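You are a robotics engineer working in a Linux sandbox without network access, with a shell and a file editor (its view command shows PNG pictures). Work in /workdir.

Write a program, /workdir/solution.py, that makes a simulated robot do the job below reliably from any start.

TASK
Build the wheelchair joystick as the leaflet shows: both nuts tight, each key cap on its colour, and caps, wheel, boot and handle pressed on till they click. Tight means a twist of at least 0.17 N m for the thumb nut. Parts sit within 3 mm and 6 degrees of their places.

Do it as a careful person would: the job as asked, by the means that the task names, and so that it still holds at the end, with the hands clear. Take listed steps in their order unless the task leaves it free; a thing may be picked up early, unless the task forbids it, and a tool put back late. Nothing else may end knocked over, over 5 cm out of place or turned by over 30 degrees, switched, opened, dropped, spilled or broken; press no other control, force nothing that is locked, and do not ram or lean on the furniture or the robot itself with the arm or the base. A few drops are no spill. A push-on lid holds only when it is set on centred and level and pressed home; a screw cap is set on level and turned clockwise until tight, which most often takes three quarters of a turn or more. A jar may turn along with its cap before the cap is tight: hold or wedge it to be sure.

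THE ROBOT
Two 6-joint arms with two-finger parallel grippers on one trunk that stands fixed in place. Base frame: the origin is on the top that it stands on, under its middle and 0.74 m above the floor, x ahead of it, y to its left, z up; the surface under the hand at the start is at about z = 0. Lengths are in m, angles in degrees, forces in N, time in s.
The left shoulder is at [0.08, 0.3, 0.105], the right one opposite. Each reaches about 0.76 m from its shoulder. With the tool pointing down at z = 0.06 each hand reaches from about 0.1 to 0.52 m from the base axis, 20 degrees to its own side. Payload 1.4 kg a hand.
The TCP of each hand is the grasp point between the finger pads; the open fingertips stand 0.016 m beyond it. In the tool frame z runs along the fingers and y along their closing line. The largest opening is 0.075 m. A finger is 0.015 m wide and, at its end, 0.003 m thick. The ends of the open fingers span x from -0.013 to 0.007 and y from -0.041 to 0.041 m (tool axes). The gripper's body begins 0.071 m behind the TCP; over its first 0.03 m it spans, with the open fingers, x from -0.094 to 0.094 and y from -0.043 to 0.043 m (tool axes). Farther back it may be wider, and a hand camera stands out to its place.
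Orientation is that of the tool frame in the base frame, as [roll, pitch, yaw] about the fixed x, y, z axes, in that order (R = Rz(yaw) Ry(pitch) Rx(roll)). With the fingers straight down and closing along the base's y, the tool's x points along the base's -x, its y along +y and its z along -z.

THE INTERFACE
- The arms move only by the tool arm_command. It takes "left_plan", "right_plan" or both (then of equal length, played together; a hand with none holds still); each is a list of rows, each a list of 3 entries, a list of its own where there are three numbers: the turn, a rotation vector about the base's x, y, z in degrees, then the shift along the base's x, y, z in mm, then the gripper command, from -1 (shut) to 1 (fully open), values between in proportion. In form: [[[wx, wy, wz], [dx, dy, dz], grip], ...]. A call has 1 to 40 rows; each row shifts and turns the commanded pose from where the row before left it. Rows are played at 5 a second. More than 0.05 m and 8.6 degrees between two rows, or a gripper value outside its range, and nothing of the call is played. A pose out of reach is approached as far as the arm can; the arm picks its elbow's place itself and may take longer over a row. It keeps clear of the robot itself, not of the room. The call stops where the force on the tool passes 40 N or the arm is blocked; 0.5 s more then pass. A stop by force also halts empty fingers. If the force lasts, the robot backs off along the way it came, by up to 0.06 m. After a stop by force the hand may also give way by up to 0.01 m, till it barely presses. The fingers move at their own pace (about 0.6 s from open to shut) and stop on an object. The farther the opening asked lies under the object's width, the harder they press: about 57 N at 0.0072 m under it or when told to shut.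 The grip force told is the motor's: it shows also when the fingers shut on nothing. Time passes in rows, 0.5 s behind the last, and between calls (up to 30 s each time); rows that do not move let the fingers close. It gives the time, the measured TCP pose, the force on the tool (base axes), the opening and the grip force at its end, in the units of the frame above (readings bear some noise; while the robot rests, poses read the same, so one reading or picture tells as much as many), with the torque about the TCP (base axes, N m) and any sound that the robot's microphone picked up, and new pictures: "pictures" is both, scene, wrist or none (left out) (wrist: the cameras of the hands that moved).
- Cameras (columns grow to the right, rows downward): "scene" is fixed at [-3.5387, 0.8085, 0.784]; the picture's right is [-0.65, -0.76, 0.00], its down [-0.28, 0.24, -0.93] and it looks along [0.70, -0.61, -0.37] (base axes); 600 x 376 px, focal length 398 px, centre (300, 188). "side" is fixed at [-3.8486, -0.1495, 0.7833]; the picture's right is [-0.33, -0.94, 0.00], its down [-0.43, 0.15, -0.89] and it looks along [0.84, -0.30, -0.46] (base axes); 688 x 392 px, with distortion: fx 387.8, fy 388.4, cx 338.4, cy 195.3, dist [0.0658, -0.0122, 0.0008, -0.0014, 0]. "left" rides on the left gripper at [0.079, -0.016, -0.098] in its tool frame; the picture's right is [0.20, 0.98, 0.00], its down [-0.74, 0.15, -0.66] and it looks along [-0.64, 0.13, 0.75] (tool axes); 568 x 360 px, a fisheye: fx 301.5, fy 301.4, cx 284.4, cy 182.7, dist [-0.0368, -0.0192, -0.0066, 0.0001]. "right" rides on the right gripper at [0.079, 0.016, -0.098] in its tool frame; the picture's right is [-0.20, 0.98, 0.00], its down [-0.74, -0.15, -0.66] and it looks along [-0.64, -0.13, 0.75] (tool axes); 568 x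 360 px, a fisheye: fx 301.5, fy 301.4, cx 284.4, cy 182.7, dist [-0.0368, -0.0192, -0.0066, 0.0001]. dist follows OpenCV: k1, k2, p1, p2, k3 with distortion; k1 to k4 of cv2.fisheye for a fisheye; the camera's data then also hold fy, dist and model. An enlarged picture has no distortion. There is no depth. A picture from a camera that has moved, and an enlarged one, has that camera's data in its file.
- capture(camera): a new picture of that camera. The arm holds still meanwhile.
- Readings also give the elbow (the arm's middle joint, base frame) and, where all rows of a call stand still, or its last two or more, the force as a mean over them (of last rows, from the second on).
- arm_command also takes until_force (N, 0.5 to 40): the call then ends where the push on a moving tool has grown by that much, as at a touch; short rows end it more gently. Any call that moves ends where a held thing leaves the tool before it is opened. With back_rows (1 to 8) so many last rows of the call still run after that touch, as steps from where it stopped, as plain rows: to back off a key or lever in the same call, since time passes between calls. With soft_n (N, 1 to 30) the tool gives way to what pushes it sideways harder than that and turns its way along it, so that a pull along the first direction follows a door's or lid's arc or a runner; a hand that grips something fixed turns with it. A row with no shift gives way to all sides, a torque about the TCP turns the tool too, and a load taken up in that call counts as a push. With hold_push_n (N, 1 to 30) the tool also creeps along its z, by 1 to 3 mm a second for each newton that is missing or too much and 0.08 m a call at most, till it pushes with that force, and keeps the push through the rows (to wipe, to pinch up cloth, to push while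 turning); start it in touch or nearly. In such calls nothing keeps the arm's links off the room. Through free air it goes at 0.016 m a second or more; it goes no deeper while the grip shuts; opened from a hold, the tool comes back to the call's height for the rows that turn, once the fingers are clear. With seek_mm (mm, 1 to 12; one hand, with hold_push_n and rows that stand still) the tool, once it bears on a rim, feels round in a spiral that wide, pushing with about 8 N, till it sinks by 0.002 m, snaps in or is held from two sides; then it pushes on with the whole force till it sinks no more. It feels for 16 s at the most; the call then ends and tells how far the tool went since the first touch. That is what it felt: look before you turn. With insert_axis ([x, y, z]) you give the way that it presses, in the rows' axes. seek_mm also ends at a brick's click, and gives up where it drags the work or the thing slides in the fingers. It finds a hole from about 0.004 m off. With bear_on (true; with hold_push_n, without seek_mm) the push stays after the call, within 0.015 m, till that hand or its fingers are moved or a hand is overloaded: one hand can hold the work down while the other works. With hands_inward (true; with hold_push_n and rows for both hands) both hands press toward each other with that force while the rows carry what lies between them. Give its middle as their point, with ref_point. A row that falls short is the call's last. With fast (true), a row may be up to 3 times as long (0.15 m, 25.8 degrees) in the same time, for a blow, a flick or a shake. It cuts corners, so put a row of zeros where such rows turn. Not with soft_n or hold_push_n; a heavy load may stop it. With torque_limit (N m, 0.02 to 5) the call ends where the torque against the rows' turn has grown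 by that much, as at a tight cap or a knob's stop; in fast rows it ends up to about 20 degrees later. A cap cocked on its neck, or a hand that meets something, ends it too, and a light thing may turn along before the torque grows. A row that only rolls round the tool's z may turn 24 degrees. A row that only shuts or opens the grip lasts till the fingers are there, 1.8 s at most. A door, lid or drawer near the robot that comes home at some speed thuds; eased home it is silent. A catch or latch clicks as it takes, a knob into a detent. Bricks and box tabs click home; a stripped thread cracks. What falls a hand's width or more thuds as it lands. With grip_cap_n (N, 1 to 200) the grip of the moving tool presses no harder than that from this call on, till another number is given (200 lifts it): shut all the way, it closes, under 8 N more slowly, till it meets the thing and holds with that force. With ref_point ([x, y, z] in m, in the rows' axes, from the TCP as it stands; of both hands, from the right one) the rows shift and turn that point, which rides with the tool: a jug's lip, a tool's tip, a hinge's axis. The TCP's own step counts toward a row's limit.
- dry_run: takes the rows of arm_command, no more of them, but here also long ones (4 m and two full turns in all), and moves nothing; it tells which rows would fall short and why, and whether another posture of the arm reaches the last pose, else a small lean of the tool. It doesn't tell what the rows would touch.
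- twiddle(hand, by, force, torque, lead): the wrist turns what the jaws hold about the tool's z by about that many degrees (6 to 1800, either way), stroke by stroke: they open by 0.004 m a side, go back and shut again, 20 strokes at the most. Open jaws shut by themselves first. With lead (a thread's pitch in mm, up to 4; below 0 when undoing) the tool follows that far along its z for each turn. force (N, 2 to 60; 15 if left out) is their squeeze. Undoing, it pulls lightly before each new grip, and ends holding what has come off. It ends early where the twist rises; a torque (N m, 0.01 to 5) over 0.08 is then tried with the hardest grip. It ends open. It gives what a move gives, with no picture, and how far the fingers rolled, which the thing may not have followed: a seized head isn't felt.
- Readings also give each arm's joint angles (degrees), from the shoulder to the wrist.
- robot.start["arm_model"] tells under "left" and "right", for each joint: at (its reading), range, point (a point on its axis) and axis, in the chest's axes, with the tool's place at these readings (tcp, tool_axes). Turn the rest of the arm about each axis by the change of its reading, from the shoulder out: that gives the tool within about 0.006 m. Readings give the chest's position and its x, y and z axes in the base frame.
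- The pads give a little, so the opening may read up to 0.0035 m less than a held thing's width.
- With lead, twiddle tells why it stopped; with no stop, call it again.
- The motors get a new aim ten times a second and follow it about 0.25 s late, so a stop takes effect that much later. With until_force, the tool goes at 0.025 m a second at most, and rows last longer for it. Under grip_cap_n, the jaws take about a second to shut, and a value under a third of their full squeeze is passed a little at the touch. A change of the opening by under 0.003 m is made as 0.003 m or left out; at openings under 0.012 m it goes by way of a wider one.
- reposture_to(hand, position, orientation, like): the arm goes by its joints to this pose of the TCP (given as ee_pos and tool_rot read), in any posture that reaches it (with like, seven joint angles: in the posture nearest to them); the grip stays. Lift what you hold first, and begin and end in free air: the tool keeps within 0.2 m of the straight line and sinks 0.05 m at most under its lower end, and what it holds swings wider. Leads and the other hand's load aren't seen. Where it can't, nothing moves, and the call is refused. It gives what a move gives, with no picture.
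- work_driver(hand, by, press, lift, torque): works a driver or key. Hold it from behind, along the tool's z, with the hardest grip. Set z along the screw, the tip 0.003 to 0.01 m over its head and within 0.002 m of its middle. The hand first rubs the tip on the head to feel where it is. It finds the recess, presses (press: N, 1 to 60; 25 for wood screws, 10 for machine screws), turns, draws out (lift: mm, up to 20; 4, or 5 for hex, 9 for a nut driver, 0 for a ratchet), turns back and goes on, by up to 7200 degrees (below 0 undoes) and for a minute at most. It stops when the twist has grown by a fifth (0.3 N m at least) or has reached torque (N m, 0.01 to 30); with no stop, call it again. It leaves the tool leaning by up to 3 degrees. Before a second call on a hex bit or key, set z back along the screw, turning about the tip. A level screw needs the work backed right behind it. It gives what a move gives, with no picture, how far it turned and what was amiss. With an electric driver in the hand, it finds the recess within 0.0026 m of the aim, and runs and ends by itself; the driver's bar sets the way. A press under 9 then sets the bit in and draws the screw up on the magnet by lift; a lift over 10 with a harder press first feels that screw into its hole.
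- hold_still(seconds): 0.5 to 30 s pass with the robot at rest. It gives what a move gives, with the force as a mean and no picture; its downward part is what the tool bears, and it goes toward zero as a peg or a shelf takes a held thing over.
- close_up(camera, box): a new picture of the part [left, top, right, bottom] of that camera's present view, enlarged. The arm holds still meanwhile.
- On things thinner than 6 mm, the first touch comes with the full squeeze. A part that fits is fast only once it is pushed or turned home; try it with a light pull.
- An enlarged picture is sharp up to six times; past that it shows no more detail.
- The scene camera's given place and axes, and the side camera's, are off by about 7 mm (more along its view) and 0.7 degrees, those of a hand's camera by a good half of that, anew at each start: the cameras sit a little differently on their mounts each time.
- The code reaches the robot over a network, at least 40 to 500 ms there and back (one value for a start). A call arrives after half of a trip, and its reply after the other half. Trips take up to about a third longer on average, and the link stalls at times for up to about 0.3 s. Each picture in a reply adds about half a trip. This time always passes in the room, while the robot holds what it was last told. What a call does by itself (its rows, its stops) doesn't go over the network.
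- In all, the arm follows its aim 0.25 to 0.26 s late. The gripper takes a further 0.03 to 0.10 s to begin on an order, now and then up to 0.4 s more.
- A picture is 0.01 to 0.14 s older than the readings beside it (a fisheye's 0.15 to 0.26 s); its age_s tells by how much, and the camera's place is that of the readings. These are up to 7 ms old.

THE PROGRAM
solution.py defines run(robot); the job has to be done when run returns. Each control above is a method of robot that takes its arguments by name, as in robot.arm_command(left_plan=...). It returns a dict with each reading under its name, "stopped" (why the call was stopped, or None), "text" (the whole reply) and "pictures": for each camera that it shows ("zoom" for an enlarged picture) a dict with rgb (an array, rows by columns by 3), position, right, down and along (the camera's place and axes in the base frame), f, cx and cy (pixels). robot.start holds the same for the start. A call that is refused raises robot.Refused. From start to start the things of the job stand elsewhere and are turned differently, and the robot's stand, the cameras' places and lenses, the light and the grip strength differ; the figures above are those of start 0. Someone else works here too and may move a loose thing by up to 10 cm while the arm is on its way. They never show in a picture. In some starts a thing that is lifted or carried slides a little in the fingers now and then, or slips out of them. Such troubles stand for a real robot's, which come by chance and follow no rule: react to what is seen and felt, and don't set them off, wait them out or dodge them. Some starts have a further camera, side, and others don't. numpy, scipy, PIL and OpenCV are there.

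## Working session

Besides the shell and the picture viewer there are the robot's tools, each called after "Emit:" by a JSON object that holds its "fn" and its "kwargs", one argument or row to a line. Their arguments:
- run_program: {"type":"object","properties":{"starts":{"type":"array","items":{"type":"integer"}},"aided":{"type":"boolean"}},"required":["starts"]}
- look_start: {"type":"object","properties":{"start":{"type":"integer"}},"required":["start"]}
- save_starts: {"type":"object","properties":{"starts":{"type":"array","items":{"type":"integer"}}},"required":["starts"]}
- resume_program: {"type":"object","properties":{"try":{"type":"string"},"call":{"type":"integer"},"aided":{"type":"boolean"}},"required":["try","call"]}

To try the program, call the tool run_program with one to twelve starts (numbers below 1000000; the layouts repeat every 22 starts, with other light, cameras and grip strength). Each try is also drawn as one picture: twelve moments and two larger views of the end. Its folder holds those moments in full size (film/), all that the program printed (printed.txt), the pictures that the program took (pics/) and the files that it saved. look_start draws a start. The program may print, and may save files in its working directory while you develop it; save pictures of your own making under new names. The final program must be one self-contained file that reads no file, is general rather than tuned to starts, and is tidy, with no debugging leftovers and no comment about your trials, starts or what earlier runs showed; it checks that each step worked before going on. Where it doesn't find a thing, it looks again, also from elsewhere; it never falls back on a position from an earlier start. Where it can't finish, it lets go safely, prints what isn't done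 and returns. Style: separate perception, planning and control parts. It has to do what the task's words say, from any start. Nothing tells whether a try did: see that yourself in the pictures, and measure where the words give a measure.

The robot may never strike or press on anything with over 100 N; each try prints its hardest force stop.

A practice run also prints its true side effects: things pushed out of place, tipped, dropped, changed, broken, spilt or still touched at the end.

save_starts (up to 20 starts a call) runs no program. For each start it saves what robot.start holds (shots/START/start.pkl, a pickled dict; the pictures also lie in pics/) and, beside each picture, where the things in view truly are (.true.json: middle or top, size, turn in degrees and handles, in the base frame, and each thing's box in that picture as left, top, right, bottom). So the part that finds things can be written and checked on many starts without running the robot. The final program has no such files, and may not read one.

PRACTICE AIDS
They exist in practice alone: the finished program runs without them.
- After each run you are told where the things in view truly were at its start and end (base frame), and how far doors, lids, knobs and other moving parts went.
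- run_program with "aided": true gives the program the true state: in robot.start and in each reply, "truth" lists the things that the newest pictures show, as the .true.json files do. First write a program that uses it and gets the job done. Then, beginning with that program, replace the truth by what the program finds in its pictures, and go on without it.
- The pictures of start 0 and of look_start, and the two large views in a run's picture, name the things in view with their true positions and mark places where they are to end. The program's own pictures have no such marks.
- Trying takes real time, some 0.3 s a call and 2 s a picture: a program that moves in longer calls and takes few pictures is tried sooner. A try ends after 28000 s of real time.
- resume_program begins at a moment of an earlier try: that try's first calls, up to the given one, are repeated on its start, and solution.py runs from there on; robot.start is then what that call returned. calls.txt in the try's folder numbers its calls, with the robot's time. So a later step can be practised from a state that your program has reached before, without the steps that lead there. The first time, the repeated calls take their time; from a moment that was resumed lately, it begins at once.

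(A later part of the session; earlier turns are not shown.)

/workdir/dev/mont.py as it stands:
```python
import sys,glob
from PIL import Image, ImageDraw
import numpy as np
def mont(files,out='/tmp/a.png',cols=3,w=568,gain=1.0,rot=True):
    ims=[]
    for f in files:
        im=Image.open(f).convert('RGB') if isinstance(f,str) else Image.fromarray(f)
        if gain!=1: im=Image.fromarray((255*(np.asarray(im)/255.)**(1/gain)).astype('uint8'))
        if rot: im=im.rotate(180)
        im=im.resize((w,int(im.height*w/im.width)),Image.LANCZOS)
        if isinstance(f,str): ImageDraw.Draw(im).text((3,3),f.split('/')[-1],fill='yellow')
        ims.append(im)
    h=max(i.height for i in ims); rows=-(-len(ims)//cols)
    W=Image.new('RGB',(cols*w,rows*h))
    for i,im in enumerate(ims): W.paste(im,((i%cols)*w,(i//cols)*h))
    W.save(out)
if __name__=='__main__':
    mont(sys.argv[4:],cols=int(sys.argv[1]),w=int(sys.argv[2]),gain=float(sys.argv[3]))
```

```bash
cd /workdir && wc -l src/*.py dev/*.py && cat src/a_geometry.py src/b_models.py
```

```text
   170 src/a_geometry.py
   106 src/b_arm_model.py
   161 src/b_models.py
   191 src/c_pictures.py
   173 src/d_calibration.py
   181 src/e_finding.py
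    73 src/e_world.py
   161 src/f_planning.py
   123 src/g_control.py
    67 src/h_job.py
    56 dev/ba0.py
    48 dev/ba1.py
     6 dev/col.py
    17 dev/env.py
    74 dev/harness.py
     7 dev/lay.py
    87 dev/lib0.py
    10 dev/m0.py
    24 dev/m_case.py
    31 dev/m_fing.py
    33 dev/m_parts.py
    20 dev/m_round.py
    12 dev/m_round2.py
    34 dev/meas.py
    18 dev/mont.py
    16 dev/p007.py
    17 dev/plot.py
    14 dev/sv.py
    38 dev/t_acc.py
    29 dev/t_cal.py
    37 dev/t_find.py
     9 dev/t_grasp.py
    16 dev/x1.py
    46 dev/x2.py
    11 dev/x3.py
    13 dev/x4.py
     3 dev/x_survey.py
    56 dev/xlib.py
  2188 total
"""Builds the wheelchair joystick with two arms and their hand cameras.

The file has five parts: geometry, part models, perception, planning and control; the job itself comes last.
Poses are 4 x 4 matrices and lengths are in metres; only the part drawings are in millimetres.
"""
import copy
import functools
import itertools

import cv2
import numpy as np
from scipy import sparse
from scipy.linalg import block_diag
from scipy.ndimage import gaussian_filter1d
from scipy.sparse.csgraph import connected_components
from scipy.spatial import ConvexHull
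from scipy.spatial.transform import Rotation

MM = 0.001
DEG = np.pi / 180


class Setback(Exception):
    """A step did not work; the caller may look again and retry."""


# ======================================================================================================================
# Geometry
# ======================================================================================================================

def pose(position=(0, 0, 0), rotation=None):
    result = np.eye(4)
    result[:3, 3] = position
    if rotation is not None:
        result[:3, :3] = rotation
    return result


def turn(vector):
    return cv2.Rodrigues(np.asarray(vector, float))[0]


def turn_vector(rotation):
    return Rotation.from_matrix(rotation[:3, :3]).as_rotvec()


def shift(x=0.0, y=0.0, z=0.0):
    return pose((x, y, z))


def about(axis, degrees):
    return pose(rotation=turn(np.eye(3)["xyz".index(axis)] * degrees * DEG))


def flat_pose(x, y, yaw=0.0, z=0.0):
    return shift(x, y, z) @ about("z", yaw)


def inverse(frame):
    return pose(-frame[:3, 3] @ frame[:3, :3], frame[:3, :3].T)


def apply(frame, points):
    return np.asarray(points) @ frame[:3, :3].T + frame[:3, 3]


def nudge(frame, step):
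    """The frame turned by step[:3] about its own origin and shifted by step[3:], both in the outer axes."""
    return pose(frame[:3, 3] + step[3:], turn(step[:3]) @ frame[:3, :3])


def step_between(start, end):
    return np.r_[turn_vector(end[:3, :3] @ start[:3, :3].T), end[:3, 3] - start[:3, 3]]


def distance(one, other):
    return float(np.linalg.norm(one[:2, 3] - other[:2, 3]))


def yaw_of(frame):
    return np.arctan2(frame[1, 0], frame[0, 0]) / DEG


def tilt_of(frame):
    return np.arccos(np.clip(frame[2, 2], -1, 1)) / DEG


def wrap(degrees, period=360):
    return (degrees + period / 2) % period - period / 2


def unit(vectors):
    return vectors / np.maximum(np.linalg.norm(vectors, axis=-1, keepdims=True), 1e-12)


def square_up(matrix):
    u, _, v = np.linalg.svd(matrix)
    return u @ v


def cross_matrices(vectors):
    return np.cross(np.eye(3), vectors[..., None, :])


def carried(offset):
    """Turns a step of a frame into the step of another that rides with it at an offset."""
    return np.block([[np.eye(3), np.zeros((3, 3))], [-cross_matrices(np.asarray(offset)), np.eye(3)]])


class Piece:
    """A convex piece of a thing, drawn in millimetres. Its outline is looked for in pictures if it is traced."""

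    def __init__(self, points, colour, traced=True):
        self.points = np.asarray(points, float) * MM
        self.colour, self.traced = colour, traced
        hull = ConvexHull(self.points)
        self.planes, face = np.unique(hull.equations.round(7), axis=0, return_inverse=True)
        edges = [(*np.delete(corners, k), face[i], face[j])
                 for i, (corners, neighbours) in enumerate(zip(hull.simplices, hull.neighbors))
                 for k, j in enumerate(neighbours) if i < j and face[i] != face[j]]
        self.edges = np.array(edges)
        self.centre = (self.points.min(0) + self.points.max(0)) / 2
        self.radius = np.linalg.norm(self.points - self.centre, axis=1).max()

    def outline(self, eye):
        """The two ends of every edge on the outline as seen from the eye."""
        facing = self.planes[:, :3] @ eye + self.planes[:, 3] > 0
        edges = self.edges[facing[self.edges[:, 2]] != facing[self.edges[:, 3]]]
        return self.points[edges[:, 0]], self.points[edges[:, 1]]

    def hit(self, eye, rays):
        """How far each unit ray from the eye goes till it meets the piece; infinite where it misses."""
        depth = np.full(len(rays), np.inf)
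        offset = self.centre - eye
        near = np.flatnonzero(offset @ offset - (rays @ offset) ** 2 < self.radius ** 2)
        if len(near):
            slope = rays[near] @ self.planes[:, :3].T
            reach = -(self.planes[:, :3] @ eye + self.planes[:, 3]) / np.where(slope == 0, 1e-12, slope)
            enter = np.where(slope < 0, reach, -np.inf).max(1)
            leave = np.where(slope >= 0, reach, np.inf).min(1)
            depth[near] = np.where((enter < leave) & (enter > 0), enter, np.inf)
        return depth

    def gap(self, points):
        """A lower bound on each point's distance from the piece; negative inside."""
        return (points @ self.planes[:, :3].T + self.planes[:, 3]).max(1)


def lathe(profile, x=0.0, y=0.0, sides=32):
    """The corners of a round body, from (radius, height) pairs."""
    angles = np.arange(sides) * 2 * np.pi / sides
    return [(x + r * np.cos(a), y + r * np.sin(a), z) for r, z in profile for a in angles]


def slab(length, width, corner, levels, x=0.0, y=0.0):
    """The corners of a box with rounded upright edges, from (inset, height) pairs."""
    points = []
    for (inset, z), quarter in itertools.product(levels, range(4)):
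        sx, sy = [(1, 1), (-1, 1), (-1, -1), (1, -1)][quarter]
        radius = max(corner - inset, 0.0)
        for a in (quarter + np.linspace(0, 1, 6 if corner > 2 else 3)) * np.pi / 2:
            points.append((x + sx * (length / 2 - inset - radius) + radius * np.cos(a),
                           y + sy * (width / 2 - inset - radius) + radius * np.sin(a), z))
    return points


def block(length, width, bottom, top, x=0.0, y=0.0):
    return [(x + i * length / 2, y + j * width / 2, z) for i in (-1, 1) for j in (-1, 1) for z in (bottom, top)]


# ======================================================================================================================
# Part models. Colours are relative to the table top's.
# ======================================================================================================================

TABLE = np.ones(3)
DARK = np.array([0.27, 0.30, 0.36])
BLACK = np.array([0.21, 0.22, 0.26])
SHELL = np.array([0.32, 0.36, 0.46])
PANEL = np.array([0.72, 0.80, 0.99])
PALE = np.array([0.95, 1.03, 1.24])
STEEL = np.array([1.05, 1.12, 1.32])
BRASS = np.array([0.85, 0.66, 0.20])
BLUE = np.array([0.28, 0.52, 1.10])
ORANGE = np.array([1.15, 0.63, 0.25])
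RED = np.array([0.88, 0.28, 0.29])
YELLOW = np.array([1.10, 0.98, 0.26])
GREEN = np.array([0.30, 0.68, 0.40])
LACQUER = np.array([0.22, 0.50, 0.32])
OPEN = 75 * MM


@functools.lru_cache(maxsize=40)
def hand_model(opening):
    """The fingers and the gripper's body in the tool frame, for an opening in millimetres."""
    def level(z, back, front_thickness, back_thickness):
        face = 1.33 * (16 - z) / 50
        return [(back, face, z), (6, face, z), (6, front_thickness, z), (back, back_thickness, z)]

    tip = level(15.7, -5.3, 1.9, 1.5) + [(5.4, 1.6, 16)] + level(14.7, -6.3, 2.7, 2.5)
    levels = [tip, level(-10, -29.8, 7, 4.5), level(-25, -44, 13.3, 8), level(-46, -68, 22.7, 12),
              level(-72, -94, 24, 20)]
    pieces = [Piece([(x, side * (y + opening / 2), z) for x, y, z in levels[k] + levels[k + 1]], DARK, k < 3)
              for side in (-1, 1) for k in range(4)]
    return pieces + [Piece(block(104, 88, -130, -66, x=-42), DARK, False)]


def hand_points(opening):
    """Points along the hand's lower edges and under its body and camera, for checking clearance."""
    levels = np.array([(16, -6, 3), (-10, -30, 7), (-25, -44, 13.5), (-46, -68, 23), (-68, -94, 24)])
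    heights = np.arange(16, -69, -6.0)
    back, thickness = (np.interp(-heights, -levels[:, 0], levels[:, k]) for k in (1, 2))
    fingers = [(x, side * (opening / MM / 2 + y), z) for z, b, t in zip(heights, back, thickness)
               for x, y in ((6, 0), (6, t), (b, 0), (b, 0.7 * t), (b / 2 + 3, t)) for side in (-1, 1)]
    body = itertools.product(np.linspace(-94, 12, 9), np.linspace(-56, 56, 9), (-70,))
    camera = itertools.product(np.linspace(30, 100, 6), np.linspace(-38, 38, 7), (-72,))
    return np.array(fingers + list(body) + list(camera)) * MM


class Grip:
    """Where the fingers take a part, in millimetres: their tips' height, the width, and the hand's possible yaws."""

    def __init__(self, tips, width, yaws, x=0.0, y=0.0):
        self.tips = np.array([x, y, tips]) * MM
        self.width, self.yaws = width * MM, yaws

    def tool(self, yaw, lean=0.0):
        """The tool's pose in the part's frame. It leans about the closing line, toward the fins if positive."""
        rise = 6 * MM * (np.cos(lean * DEG) + abs(np.sin(lean * DEG)))
        return pose(self.tips + (0, 0, rise)) @ about("z", yaw) @ about("y", -lean) @ DOWN @ shift(z=-10 * MM)


class Kind:
    """A kind of part. Its frame lies in the middle of its underside.

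    period is the yaw after which it repeats, and level the height in millimetres at which it is looked for.
    """

    def __init__(self, name, pieces, period, grips, level):
        self.name, self.pieces, self.period, self.grips, self.level = name, pieces, period, grips, level * MM
        self.corners = np.concatenate([piece.points for piece in pieces])
        self.low, self.high = self.corners.min(0), self.corners.max(0)
        self.long = self.high[0] > 0.06
        self.upright, self.rest = self, np.eye(4)
        self.box = np.array(list(itertools.product(*zip(self.low, self.high))))
        self.skin = np.array(list(itertools.product(
            *(np.linspace(a, b, 2 + int((b - a) / (12 * MM))) for a, b in zip(self.low[:2], self.high[:2])),
            (self.low[2], self.high[2]))))


def tipped(kind, rest, grips, level):
    """A kind as it lies on its side; rest is the upright kind's frame in the new one."""
    pieces = [Piece(apply(rest, piece.points) / MM, piece.colour, piece.traced) for piece in kind.pieces]
    result = Kind("lying " + kind.name, pieces, 360, grips, level)
    result.upright, result.rest = kind, rest
    return result


def disc(radius, z, x=0.0, y=0.0):
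    return lathe([(radius, z - 0.02), (radius, z)], x, y)


def peg(radius, bottom, top, chamfer, x=0.0, y=0.0):
    return lathe([(radius, bottom), (radius, top - chamfer), (radius - chamfer, top)], x, y)


ANY_YAW = tuple(range(0, 360, 15))
STUDS = (-76.9, 76.9)
KEYS = {"green": (GREEN, -18), "yellow": (YELLOW, 0), "red": (RED, 18)}

CASE_SHELL = np.array(slab(180, 56, 7.9, [(3.1, 0), (0.4, 2.8), (0, 33.2), (0.75, 34)]))

CASE = Kind("case", [
    Piece(CASE_SHELL[CASE_SHELL[:, 2] < 3], DARK),
    *(Piece(CASE_SHELL[CASE_SHELL[:, 0] * side > 0], DARK) for side in (-1, 1)),
    *(Piece(CASE_SHELL[CASE_SHELL[:, 1] * side > 24.5], DARK) for side in (-1, 1)),
    *(Piece(lathe([(6.5, 3), (6.5, 34)], x, sides=12), DARK, False) for x in STUDS),
    Piece([(-90 - z, y, x + 17.5) for x, y, z in lathe([(4.8, -1), (4.8, 11.8)], sides=16)], BLACK),
    *(Piece(peg(3, 34.5, 55, 0.8, x), STEEL) for x in STUDS),
], 360, [Grip(12, 56, (0, 180), x) for x in (0, -25, 25, -45, 45)], 15)

BOARD = Kind("circuit board", [
    Piece(block(58, 42, 0, 1.6), LACQUER),
    Piece(slab(17.8, 17.8, 0.7, [(0, 1.6), (0, 19.2), (0.5, 19.7)], y=-1.9), BLACK),
    *(Piece(peg(3.4, 1.6, 10.7, 0.4, x, -12), STEEL) for x in (-21, 21)),
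    *(Piece(disc(2.6, 1.65, x, 13), 0.7 * TABLE, False) for x in (-21, 21)),
], 360, [Grip(7, 18, (0, 180, 90, 270), y=-2)], 2)

UNIT = Kind("stick unit", [
    Piece(slab(32, 32, 0.6, [(0, 0), (0, 22.8), (0.4, 23.2)]), BLUE),
    Piece(lathe([(11, 23.2), (10.2, 25.2), (8.2, 27), (5, 28.2)]), BLACK),
    Piece(peg(5, 28.2, 85.6, 1), np.array([0.95, 0.98, 1.08])),
], 90, [Grip(58, 10, ANY_YAW)], 15)

COVER = Kind("cover", [
    Piece(slab(180, 56, 8.1, [(0, 0), (0, 9.3), (0.6, 9.9)]), SHELL),
    Piece(block(64, 52, 9.9, 9.95, x=-30), PANEL),
    *(Piece(disc(8.3, 10, -12, y), colour) for colour, y in KEYS.values()),
    *(Piece(peg(3, 10, 15.8, 1, -12, y), PALE) for _, y in KEYS.values()),
    Piece(peg(3, 10, 18.8, 1.3, -43), PANEL),
    Piece(lathe([(16.3, 9.9), (16.3, 15)], 30), SHELL),
], 360, [Grip(2, 56, (0, 180), x) for x in (0, -20, 20, -40, 40)], 9)

NUT = Kind("thumb nut", [
    Piece(lathe([(10.3, 3.4), (10.8, 3.9), (10.8, 12.5), (10.3, 13)]), BRASS),
    Piece(disc(3.27, 13.05), np.array([0.4, 0.2, 0.05])),
    Piece(lathe([(7, 0), (7, 3.4)]), 0.6 * BRASS, False),
], 0, [Grip(4, 21.5, ANY_YAW)], 9)

CAPS = {name: Kind(name + " cap", [Piece(lathe([(6.8, 0), (7.1, 0.3), (7.1, 10.9), (5.9, 12.2)]), colour)], 0,
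                   [Grip(3.5, 14, ANY_YAW)], 9) for name, (colour, _) in KEYS.items()}

WHEEL = Kind("speed wheel", [Piece(peg(10.8, 0, 16, 1.3), PALE)], 0, [Grip(4.5, 21.5, ANY_YAW)], 9)

BOOT = Kind("rubber boot", [
    Piece(lathe([(20.5, 0), (20.5, 8.4), (16, 11)]), BLACK),
    Piece(lathe([(16.3, 10.5), (18.4, 12.6), (13.4, 15.2)]), BLACK),
    Piece(lathe([(13.5, 15), (15.5, 17), (10.5, 19.7)]), BLACK),
    Piece(lathe([(10, 20), (11.9, 22), (6.3, 26)]), BLACK),
], 0, [Grip(2, 41, ANY_YAW)], 9)

HANDLE = Kind("handle", [
    Piece(lathe([(10.2, 0), (10, 16)]), ORANGE),
    Piece(lathe([(10, 16), (15, 29), (16, 39), (12.6, 46.7), (5.6, 50)]), ORANGE),
], 0, [Grip(27, 32, ANY_YAW)], 15)
LYING_HANDLE = tipped(HANDLE, shift(z=14.5 * MM) @ about("y", 79.5) @ shift(z=-25 * MM), [Grip(8, 32, (0, 180), 12)], 15)

PARTS = [COVER, CASE, BOARD, UNIT, LYING_HANDLE, BOOT, NUT, NUT, WHEEL, *CAPS.values()]

LEAFLET_WIDTH, LEAFLET_LEAN = 0.42, 26.8
```

```bash
cd /workdir && cat src/g_control.py src/h_job.py
```

```text
# ======================================================================================================================
# Control: moving one arm
# ======================================================================================================================

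class Arm:
    """One arm with its gripper and camera. Poses given to it and read from it are true ones, not the motors'."""

    def __init__(self, robot, name):
        self.robot, self.name, self.reply = robot, name, robot.start
        self.linkage = Linkage(robot.start["arm_model"][name], np.array(robot.start["chest position"]))
        self.lens = Picture(robot.start["pictures"][name])
        self.calibration = Calibration(self.linkage, inverse(self.told) @ self.lens.told)
        self.aim = self.told
        self.opening = OPEN
        self.held = self.hold = None
        self.sounds = []

    def read(self, what):
        return np.array(self.reply[f"{self.name}_{what}"], float)

    @property
    def told(self):
        return pose(self.read("ee_pos"), Rotation.from_euler("xyz", self.read("tool_rot"), degrees=True).as_matrix())

    @property
    def width(self):
        return float(self.read("width"))

    @property
    def aim_angles(self):
        return self.linkage.angles(self.aim)

    @property
    def aimed(self):
        return self.calibration.true_tool(self.aim_angles)

    @property
    def tool(self):
        return self.calibration.true_tool(self.linkage.angles(self.told))

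    def outline_points(self):
        points = hand_points(max(self.width, 0))
        return points if self.held is None else np.r_[points, apply(self.hold, self.held.kind.skin)]

    def take(self, reply):
        """Keeps a reply's readings. Tells why the move ended early, if it did."""
        self.reply = reply
        log(self.name, "reply", note(self))  # DEBUG
        trouble = reply["stopped"] or next((key for key in reply if "out of reach" in key), None)
        if trouble:
            self.aim = self.told
        return trouble

    def rows(self, aims):
        steps = (step_between(a, b) for a, b in zip([self.aim, *aims], aims))
        return [[(step[:3] / DEG).tolist(), (step[3:] / MM).tolist(), 2 * self.opening / OPEN - 1] for step in steps]

    def can_follow(self, path):
        """Asks the robot whether a path of motor angles keeps clear of the robot itself."""
        picks = np.unique(np.linspace(0, len(path) - 1, 30).round().astype(int))
        reply = self.robot.dry_run(**{f"{self.name}_plan": self.rows([self.linkage.tool(path[k]) for k in picks])})
        log("dry", reply["text"][:200])  # DEBUG
        return "would fall short" not in reply["text"]

    def play(self, aims, **options):
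        """Plays one row for each motor pose."""
        for first in range(0, len(aims), 40):
            rows, self.aim = self.rows(aims[first:first + 40]), aims[first:first + 40][-1]
            trouble = self.take(self.robot.arm_command(**{f"{self.name}_plan": rows}, **options))
            if trouble:
                return trouble
        return None

    def follow(self, path, pace=1.0, rest=2, **options):
        """Follows a path of motor angles, starting and ending gently, then rests for some rows."""
        path = np.array([self.aim_angles] + list(path))
        tools = [self.linkage.tool(angles) for angles in path]
        steps = np.array([step_between(a, b) for a, b in zip(tools, tools[1:])])
        lengths = np.maximum(np.linalg.norm(steps[:, 3:], axis=1) / 0.03, np.linalg.norm(steps[:, :3], axis=1) / 0.12)
        marks = np.r_[0, np.cumsum(lengths / pace + 1e-9)]
        ramp = [0.25, 0.5, 0.75] if marks[-1] > 2 else []
        rows = np.r_[ramp, np.ones(int(np.ceil(max(marks[-1] - 2 * sum(ramp), 0)))), ramp[::-1]]
        times = np.cumsum(rows) / rows.sum() * marks[-1]
        aims = [self.linkage.tool(np.array([np.interp(t, marks, column) for column in path.T])) for t in times]
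        return self.play(aims + aims[-1:] * rest, **options)

    def slide(self, goal, pace=0.5, rest=2, **options):
        """Moves the tool in a straight line."""
        path = straight(self, self.aimed, goal)
        if path is None:
            raise Setback("a straight move is out of reach")
        return self.follow(path, pace, rest, **options)

    def guide(self, goal, pace=0.5, rest=3, **options):
        """Moves the tool by what it lacks to a pose, which makes up for how it trails its aim."""
        return self.slide(nudge(self.aimed, step_between(self.tool, goal)), pace, rest, **options)

    def set_opening(self, opening, rows=2, **options):
        self.opening = float(np.clip(opening, 0, OPEN))
        return self.play([self.aim] * rows, **options)

    def snap(self, points=None):
        """A picture from the hand's camera: the whole view, or enlarged round some points."""
        box = None
        if points is not None:
            self.lens.camera = self.tool @ self.calibration.mount
            pixels = np.clip(self.lens.pixels(points), 0, self.lens.size)
            low, high = pixels.min(0) - 6, pixels.max(0) + 6
            side = max((high - low).max(), 90)
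            if side < 300:
                corner = np.clip((low + high - side) / 2, 0, self.lens.size - side - 1)
                box = [int(value) for value in np.r_[corner, corner + side]]
        if box is None:
            picture = Picture(self.robot.capture(camera=self.name)["pictures"][self.name])
        else:
            picture = Picture(self.robot.close_up(camera=self.name, box=box)["pictures"]["zoom"])
        picture.calibration, picture.opening, picture.told_tool = self.calibration, self.width, self.told
        self.calibration.place(picture)
        if self.calibration.table_colour is not None:
            weigh_light(picture)
        return picture


# ======================================================================================================================
# The job
# ======================================================================================================================

SURVEY = [(0.17, 0.14, 5, 0, 35), (0.16, 0.22, 25, 15, 0), (0.28, 0.135, 8, 0, -80),
          (0.17, 0.14, 5, 0, -35), (0.16, 0.22, 25, -15, 0), (0.3, 0.135, 8, 0, 70)]


class Job:
    def __init__(self, robot):
        self.right, self.left = self.arms = Arm(robot, "right"), Arm(robot, "left")
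        self.world = World(self.arms)

    def travel(self, arm, goal, margin=15 * MM):
        path = next((path for path in routes(self.world, arm, goal, margin) if arm.can_follow(path)), None)
        if path is None:
            raise Setback("there is no free way for the hand")
        if arm.follow(path, rest=3):
            raise Setback("the hand was stopped on its way")

    def look_round(self, arm, bearings, margin):
        """Pictures from many postures along a ring round the arm's base."""
        pictures = []
        for bearing, (radius, *rest) in zip(bearings, itertools.cycle(SURVEY)):
            for shorter in (0, 0.04, 0.08, 0.14):
                goal = stance(arm, bearing, radius - shorter, *rest)
                angles = reach(arm, goal)
                if angles is None or clearance(self.world, arm, angles, arm.outline_points()) < margin:
                    continue
                try:
                    self.travel(arm, goal, margin)
                except Setback:
                    continue
                pictures.append(arm.snap())
                break
        return pictures

    def park(self, arm):
        self.travel(arm, stance(arm, -25, 0.15, 0.16, 10))

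    def survey(self):
        """Calibrates both arms and finds the leaflet, the parts and the bare table."""
        world, pictures = self.world, []
        self.right.slide(stance(self.right, 0, 0.25, 0.14, 5))
        for arm, bearings, margin in ((self.right, np.linspace(-95, 100, 17), 0.015),
                                      (self.left, np.linspace(-45, 100, 13), 0.04)):
            escape = way_out(world, arm, margin)
            if escape:
                arm.follow(escape, 0.5)
            own = self.look_round(arm, bearings, margin)
            learn_hand(arm.calibration, own)
            pictures += own
            world.leaflet = find_leaflet(calibrate(pictures))
            self.park(arm)
        chart = Chart(pictures, world.fixtures)
        for kind in PARTS:
            world.things += filter(None, [find(chart, [kind], world.things)])
        before = [picture.camera for picture in pictures]
        world.leaflet = find_leaflet(calibrate(pictures, anchors_of(world.things, pictures)))
        for thing in world.things:
            view = best_views(pictures, thing.pose, thing.kind, 1)[0]
            thing.pose = view.camera @ inverse(before[pictures.index(view)]) @ thing.pose
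            rest_on_table(thing, pictures, world.bodies(thing))
        world.learn_table(Chart(pictures, world.fixtures))
        log("found", [(thing.kind.name, thing.pose[:3, 3] / MM) for thing in world.things])  # DEBUG
```

```bash
cd /workdir && cat dev/harness.py dev/xlib.py dev/x4.py dev/sh.sh build.py
```

```text
# ---- development harness (not in the final file)
import os, pickle, time, traceback, glob, json
cv2.setNumThreads(1)
np.set_printoptions(precision=2, suppress=True, linewidth=250)
U = np.repeat([DEG, MM], 3)
_LOG = {'f': None, 'n': 0}
def log(*a):
    s = ' '.join(f'{x:.3f}' if isinstance(x, (float, np.floating)) else str(x) for x in a)
    if _LOG['f']: _LOG['f'].write(f"[{_LOG['n']}] {s}\n"); _LOG['f'].flush()
    elif not _LOG.get('quiet'): print(s)
def note(arm):
    r = arm.reply
    extra = {k: v for k, v in r.items() if not k.startswith(('left_', 'right_', 'chest', 'left j', 'right j')) and k not in ('text', 'pictures', 'truth', 'clock', 'stopped', 'arm_model')}
    return f"t={r['clock']} z={arm.tool[2,3]/MM:.1f} lag={step_between(arm.aim, arm.told)/U} F={arm.read('force')} Tz={arm.read('wrist_torque')} w={arm.width/MM:.0f} gf={arm.read('grasp_force')} stop={r['stopped']} {extra or ''}"
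class Recorder:
    def __init__(s, robot, first=0):
        s.robot, s.start, s.Refused = robot, robot.start, robot.Refused
        s.f = open('calls.pkl', 'wb'); _LOG['f'] = open('log.txt', 'w'); _LOG['n'] = first; s.truth = {}
        pickle.dump(('start', {}, robot.start), s.f); s.last = robot.start
    def __getattr__(s, name):
        def call(**k):
            _LOG['n'] += 1
            r = getattr(s.robot, name)(**k); s.last = r
            pickle.dump((name, k, r), s.f); s.f.flush()
            return r
        return call
class Replay:
    class Refused(Exception): pass
    def __init__(s, folder):
        s.f = open(folder + '/calls.pkl', 'rb'); s.start = pickle.load(s.f)[2]
    def __getattr__(s, name):
        def call(**k):
            n, _, r = pickle.load(s.f); _LOG['n'] += 1; s.last = r
            if n != name: raise EOFError(f'replay diverged at {_LOG["n"]}: {n} vs {name}')
            return r
        return call
def calls(folder):
    f = open(folder + '/calls.pkl', 'rb')
    while True:
        try: yield pickle.load(f)
        except EOFError: return
ALLKINDS = lambda: {v.name: v for v in list(globals().values()) + list(CAPS.values()) + [k for v in globals().values() if isinstance(v, dict) for l in v.values() if isinstance(l, (list, tuple)) for k in l] if isinstance(v, Kind)}
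class _P(pickle.Pickler):
    def persistent_id(s, o):
        if isinstance(o, Kind): return ('kind', o.name)
        if isinstance(o, (Recorder, Replay)): return ('robot', 0)
        if isinstance(o, type) and globals().get(o.__name__) is o: return ('class', o.__name__)
        if isinstance(o, dict) and 'pictures' in o and o['pictures']: return ('reply', {k: v for k, v in o.items() if k != 'pictures'})
def dump_state(job, name=None):
    name = name or f"state_{_LOG['n']}.pkl"
    with open(name, 'wb') as f: _P(f).dump(job)
    log('STATE', name)
def load_state(path, robot):
    class L(pickle.Unpickler):
        def persistent_load(s, i): return {'kind': lambda: ALLKINDS()[i[1]], 'robot': lambda: robot, 'class': lambda: globals()[i[1]], 'reply': lambda: i[1]}[i[0]]()
    return L(open(path, 'rb')).load()
def resume(robot, path):
    return load_state('/workdir/runs/' + path, Recorder(robot, int(path.split('_')[-1][:-4])))
def truth(job, *names):
    r = job.right.robot.last
    return [(t['name'], t['centre'], t['yaw'], t['tilt'], t['foot_top_z']) for t in r.get('truth', []) if not names or any(n in t['name'] for n in names)]
def overlay(pic,scene,gain=1.6,up=1,all_=False):
    im=(255*(pic.rgb/255.)**(1/gain)).astype('uint8'); im=cv2.resize(im,None,fx=up,fy=up,interpolation=cv2.INTER_CUBIC)
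    for k,(pieces,fr) in enumerate(scene):
        if all_:
            for pc in pieces:
                a,b=pc.outline(apply(inverse(fr),pic.camera[:3,3]))
                for p,q in zip(a,b):
                    uv=(pic.pixels(apply(fr,np.linspace(p,q,6)))+.5)*up-.5; cv2.polylines(im,[np.int32(np.clip(uv,-3e3,3e3)*16)],False,(255,0,255),1,cv2.LINE_AA,4)
        else:
            P=visible_outline(pic,pieces,fr,scene[:k]+scene[k+1:])[0]
            if len(P):
                for u in (pic.pixels(P)+.5)*up-.5: cv2.circle(im,tuple(np.int32(u*16)),12,[(255,0,255),(0,255,255),(255,255,0),(0,255,0)][k%4],-1,cv2.LINE_AA,4)
    return im
def refit(job,arm,thing,spread=(0.4,0.4,3,4,4,1),zoom=True):
    pic=arm.snap(apply(thing.pose,thing.kind.box*1.0+np.sign(thing.kind.box-thing.kind.box.mean(0))*0.008) if zoom else None)
    f=fit_outline([pic],thing.kind.pieces,thing.pose,spread,job.world.bodies(thing)+[pic.hand],np.array([6,4,2,1,0.6])*MM)
    log('refit',thing.kind.name,step_between(thing.pose,f.pose)/U,f.support,f.length/MM,'z',f.pose[2,3]/MM,'tilt',tilt_of(f.pose),'sd',np.sqrt(np.diag(np.linalg.inv(f.information+np.diag((np.array(spread)*U)**-2.))))/U)
    cv2.imwrite(f"ov_{_LOG['n']}.png",overlay(pic,[(thing.kind.pieces,f.pose),pic.hand])[...,::-1])
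    if f.good(): thing.pose=f.pose
    return f
def inhand(job,arm):
    thing=arm.held; thing.pose=arm.tool@arm.hold
    pic=arm.snap(apply(thing.pose,thing.kind.box))
    f=fit_outline([pic],thing.kind.pieces,pic.tool@arm.hold,(0.7,1.5,1,2,0.7,0.8),job.world.bodies(thing)+[pic.hand],np.array([3,2,1,0.6])*MM,axes=pic.tool)
    new=inverse(pic.tool)@f.pose
    log('inhand',thing.kind.name,step_between(arm.hold,new)/U,f.support,f.length/MM,'w',arm.width/MM)
    cv2.imwrite(f"ov_{_LOG['n']}.png",overlay(pic,[(thing.kind.pieces,f.pose),pic.hand])[...,::-1])
    if f.good(): arm.hold=new
def level(frame): return flat_pose(*frame[:2,3],yaw_of(frame),frame[2,3])
def pick(job,thing,g):
    arm=g.arm; rise=hover_height(thing.kind,g.grip); arm.opening=g.opening
    job.travel(arm,above(thing.pose@g.tool,rise,g.lean))
    refit(job,arm,thing)
    goal=level(thing.pose)@g.tool
    for h in (rise-8*MM,6*MM,0):
        arm.guide(above(goal,h,g.lean)); log('err',step_between(above(goal,h,g.lean),arm.tool)/U)
    hold=inverse(arm.tool)@thing.pose
    arm.set_opening(0,2)
    want=inverse(g.tool); hold=pose(want[:3,3]+(hold[:3,3]-want[:3,3])*(1,0,1),want[:3,:3])
    arm.held,arm.hold=thing,hold
    arm.slide(above(arm.aimed,rise,g.lean),rest=3)
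    inhand(job,arm)
def put(job,arm,frame,rise=0.03):
    thing=arm.held; goal=frame@inverse(arm.hold)
    job.travel(arm,above(goal,rise))
    for h in (6*MM,0):
        arm.guide(above(goal,h)); log('err',step_between(above(goal,h),arm.tool)/U)
    arm.set_opening(arm.width+16*MM,2); thing.pose=frame; arm.held=None
    arm.slide(above(arm.aimed,0.06),rest=3)
    refit(job,arm,thing)
def T(job,kind): return next(t for t in job.world.things if t.kind is kind and not t.built)

def lower(job,arm,host,seat,hs,looks=(),**k):
    for h in hs:
        goal=shift(z=h*MM)@level(host.pose)@seat@inverse(arm.hold)
        st=arm.guide(goal,**k); log('   h',h,'part-in-seat',step_between(np.eye(4),inverse(level(host.pose)@seat)@arm.tool@arm.hold)/U)
        if st: return st
        if h in looks: arm.held.pose=arm.tool@arm.hold; refit(job,arm,host,(0.3,0.3,1,2,2,0.7),False); inhand(job,arm)
def release(job,arm,by=10,rise=0.05):
    th=arm.held; th.pose=arm.tool@arm.hold; th.built=True
    arm.set_opening(arm.width+by*MM,2); arm.held=None; arm.slide(above(arm.aimed,rise),rest=3); refit(job,arm,th,(1,1,2,2,2,1.5))
def choose(job,thing,target,yaws=(0,),grip_yaws=None):
    a=job.right; best=(np.inf,)
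    for c,g in grasps_for(job.world,thing,[a],(0,)):
        if c>best[0]: break
        for y in yaws:
            t=target@about('z',y)@g.tool; an=reach(a,t)
            if an is not None and c+abs(an[5])*3<best[0]: best=(c+abs(an[5])*3,g,y)
    log('choose',best[0],best[1].yaw,best[2]); return best[1:]
exec(open('/workdir/dev/xlib.py').read())
def run(robot):
    job=resume(robot,'014_start0/state_130.pkl'); a=job.right; case=next(t for t in job.world.things if t.kind is CASE); case.pose=shift(z=1*MM)@case.pose
    b=T(job,COVER); seat=shift(0,0,34*MM); g,y=choose(job,b,case.pose@seat); pick(job,b,g)
    job.travel(a,shift(z=0.07)@level(case.pose)@seat@shift(-0.03,0.06)@inverse(a.hold)); b.pose=a.tool@a.hold; refit(job,a,case,(0.3,0.3,1,2,2,0.7),False)
    a.slide(shift(z=0.07)@level(case.pose)@seat@inverse(a.hold))
    lower(job,a,case,seat,(62,40,27,23,19,14,8,3,0,-2),(27,))
    a.slide(a.tool)
    release(job,a,19,0.06); log(step_between(np.eye(4),inverse(case.pose)@b.pose)/U,truth(job,'case','cover')); cover=b
    b=max((t for t in job.world.things if t.kind is NUT),key=lambda t:t.pose[0,3]); seat=shift(-76.9*MM,0,9.9*MM)
    g=grasps_for(job.world,b,[a],(0,))[0][1]; pick(job,b,g); seat=seat@about('z',-g.yaw)
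    job.travel(a,shift(z=0.03)@level(cover.pose)@seat@inverse(a.hold))
    lower(job,a,cover,seat,(25,17,14,12,10,8,6,4),(25,14)); dump_state(job)
cd /workdir; d=$(ls -d runs/* | tail -1); sed 's/right reply t=[0-9.]* //; s/stop=None//; s/  */ /g; s/ sd \[.*//' $d/log.txt | grep -v "dry every" | grep -v "] err" | cut -c1-${1:-230}; ls $d/ov_*.png >/dev/null 2>&1 && python3 dev/mont.py 4 400 1 $(ls $d/ov_*.png | sort -V | tail -${2:-8})
import glob,sys,re
src=''.join(open(f).read() for f in sorted(glob.glob('/workdir/src/*.py')))
if sys.argv[1]=='final':
    out=''.join(l for l in src.splitlines(True) if '# DEBUG' not in l).rstrip()+'\n'
else:
    out='import os\nos.environ["OMP_NUM_THREADS"]=os.environ["OPENBLAS_NUM_THREADS"]="1"\n'+src+open('/workdir/dev/harness.py').read()+open(sys.argv[1]).read()
open('/workdir/solution.py','w').write(out); compile(out,'solution.py','exec')
```

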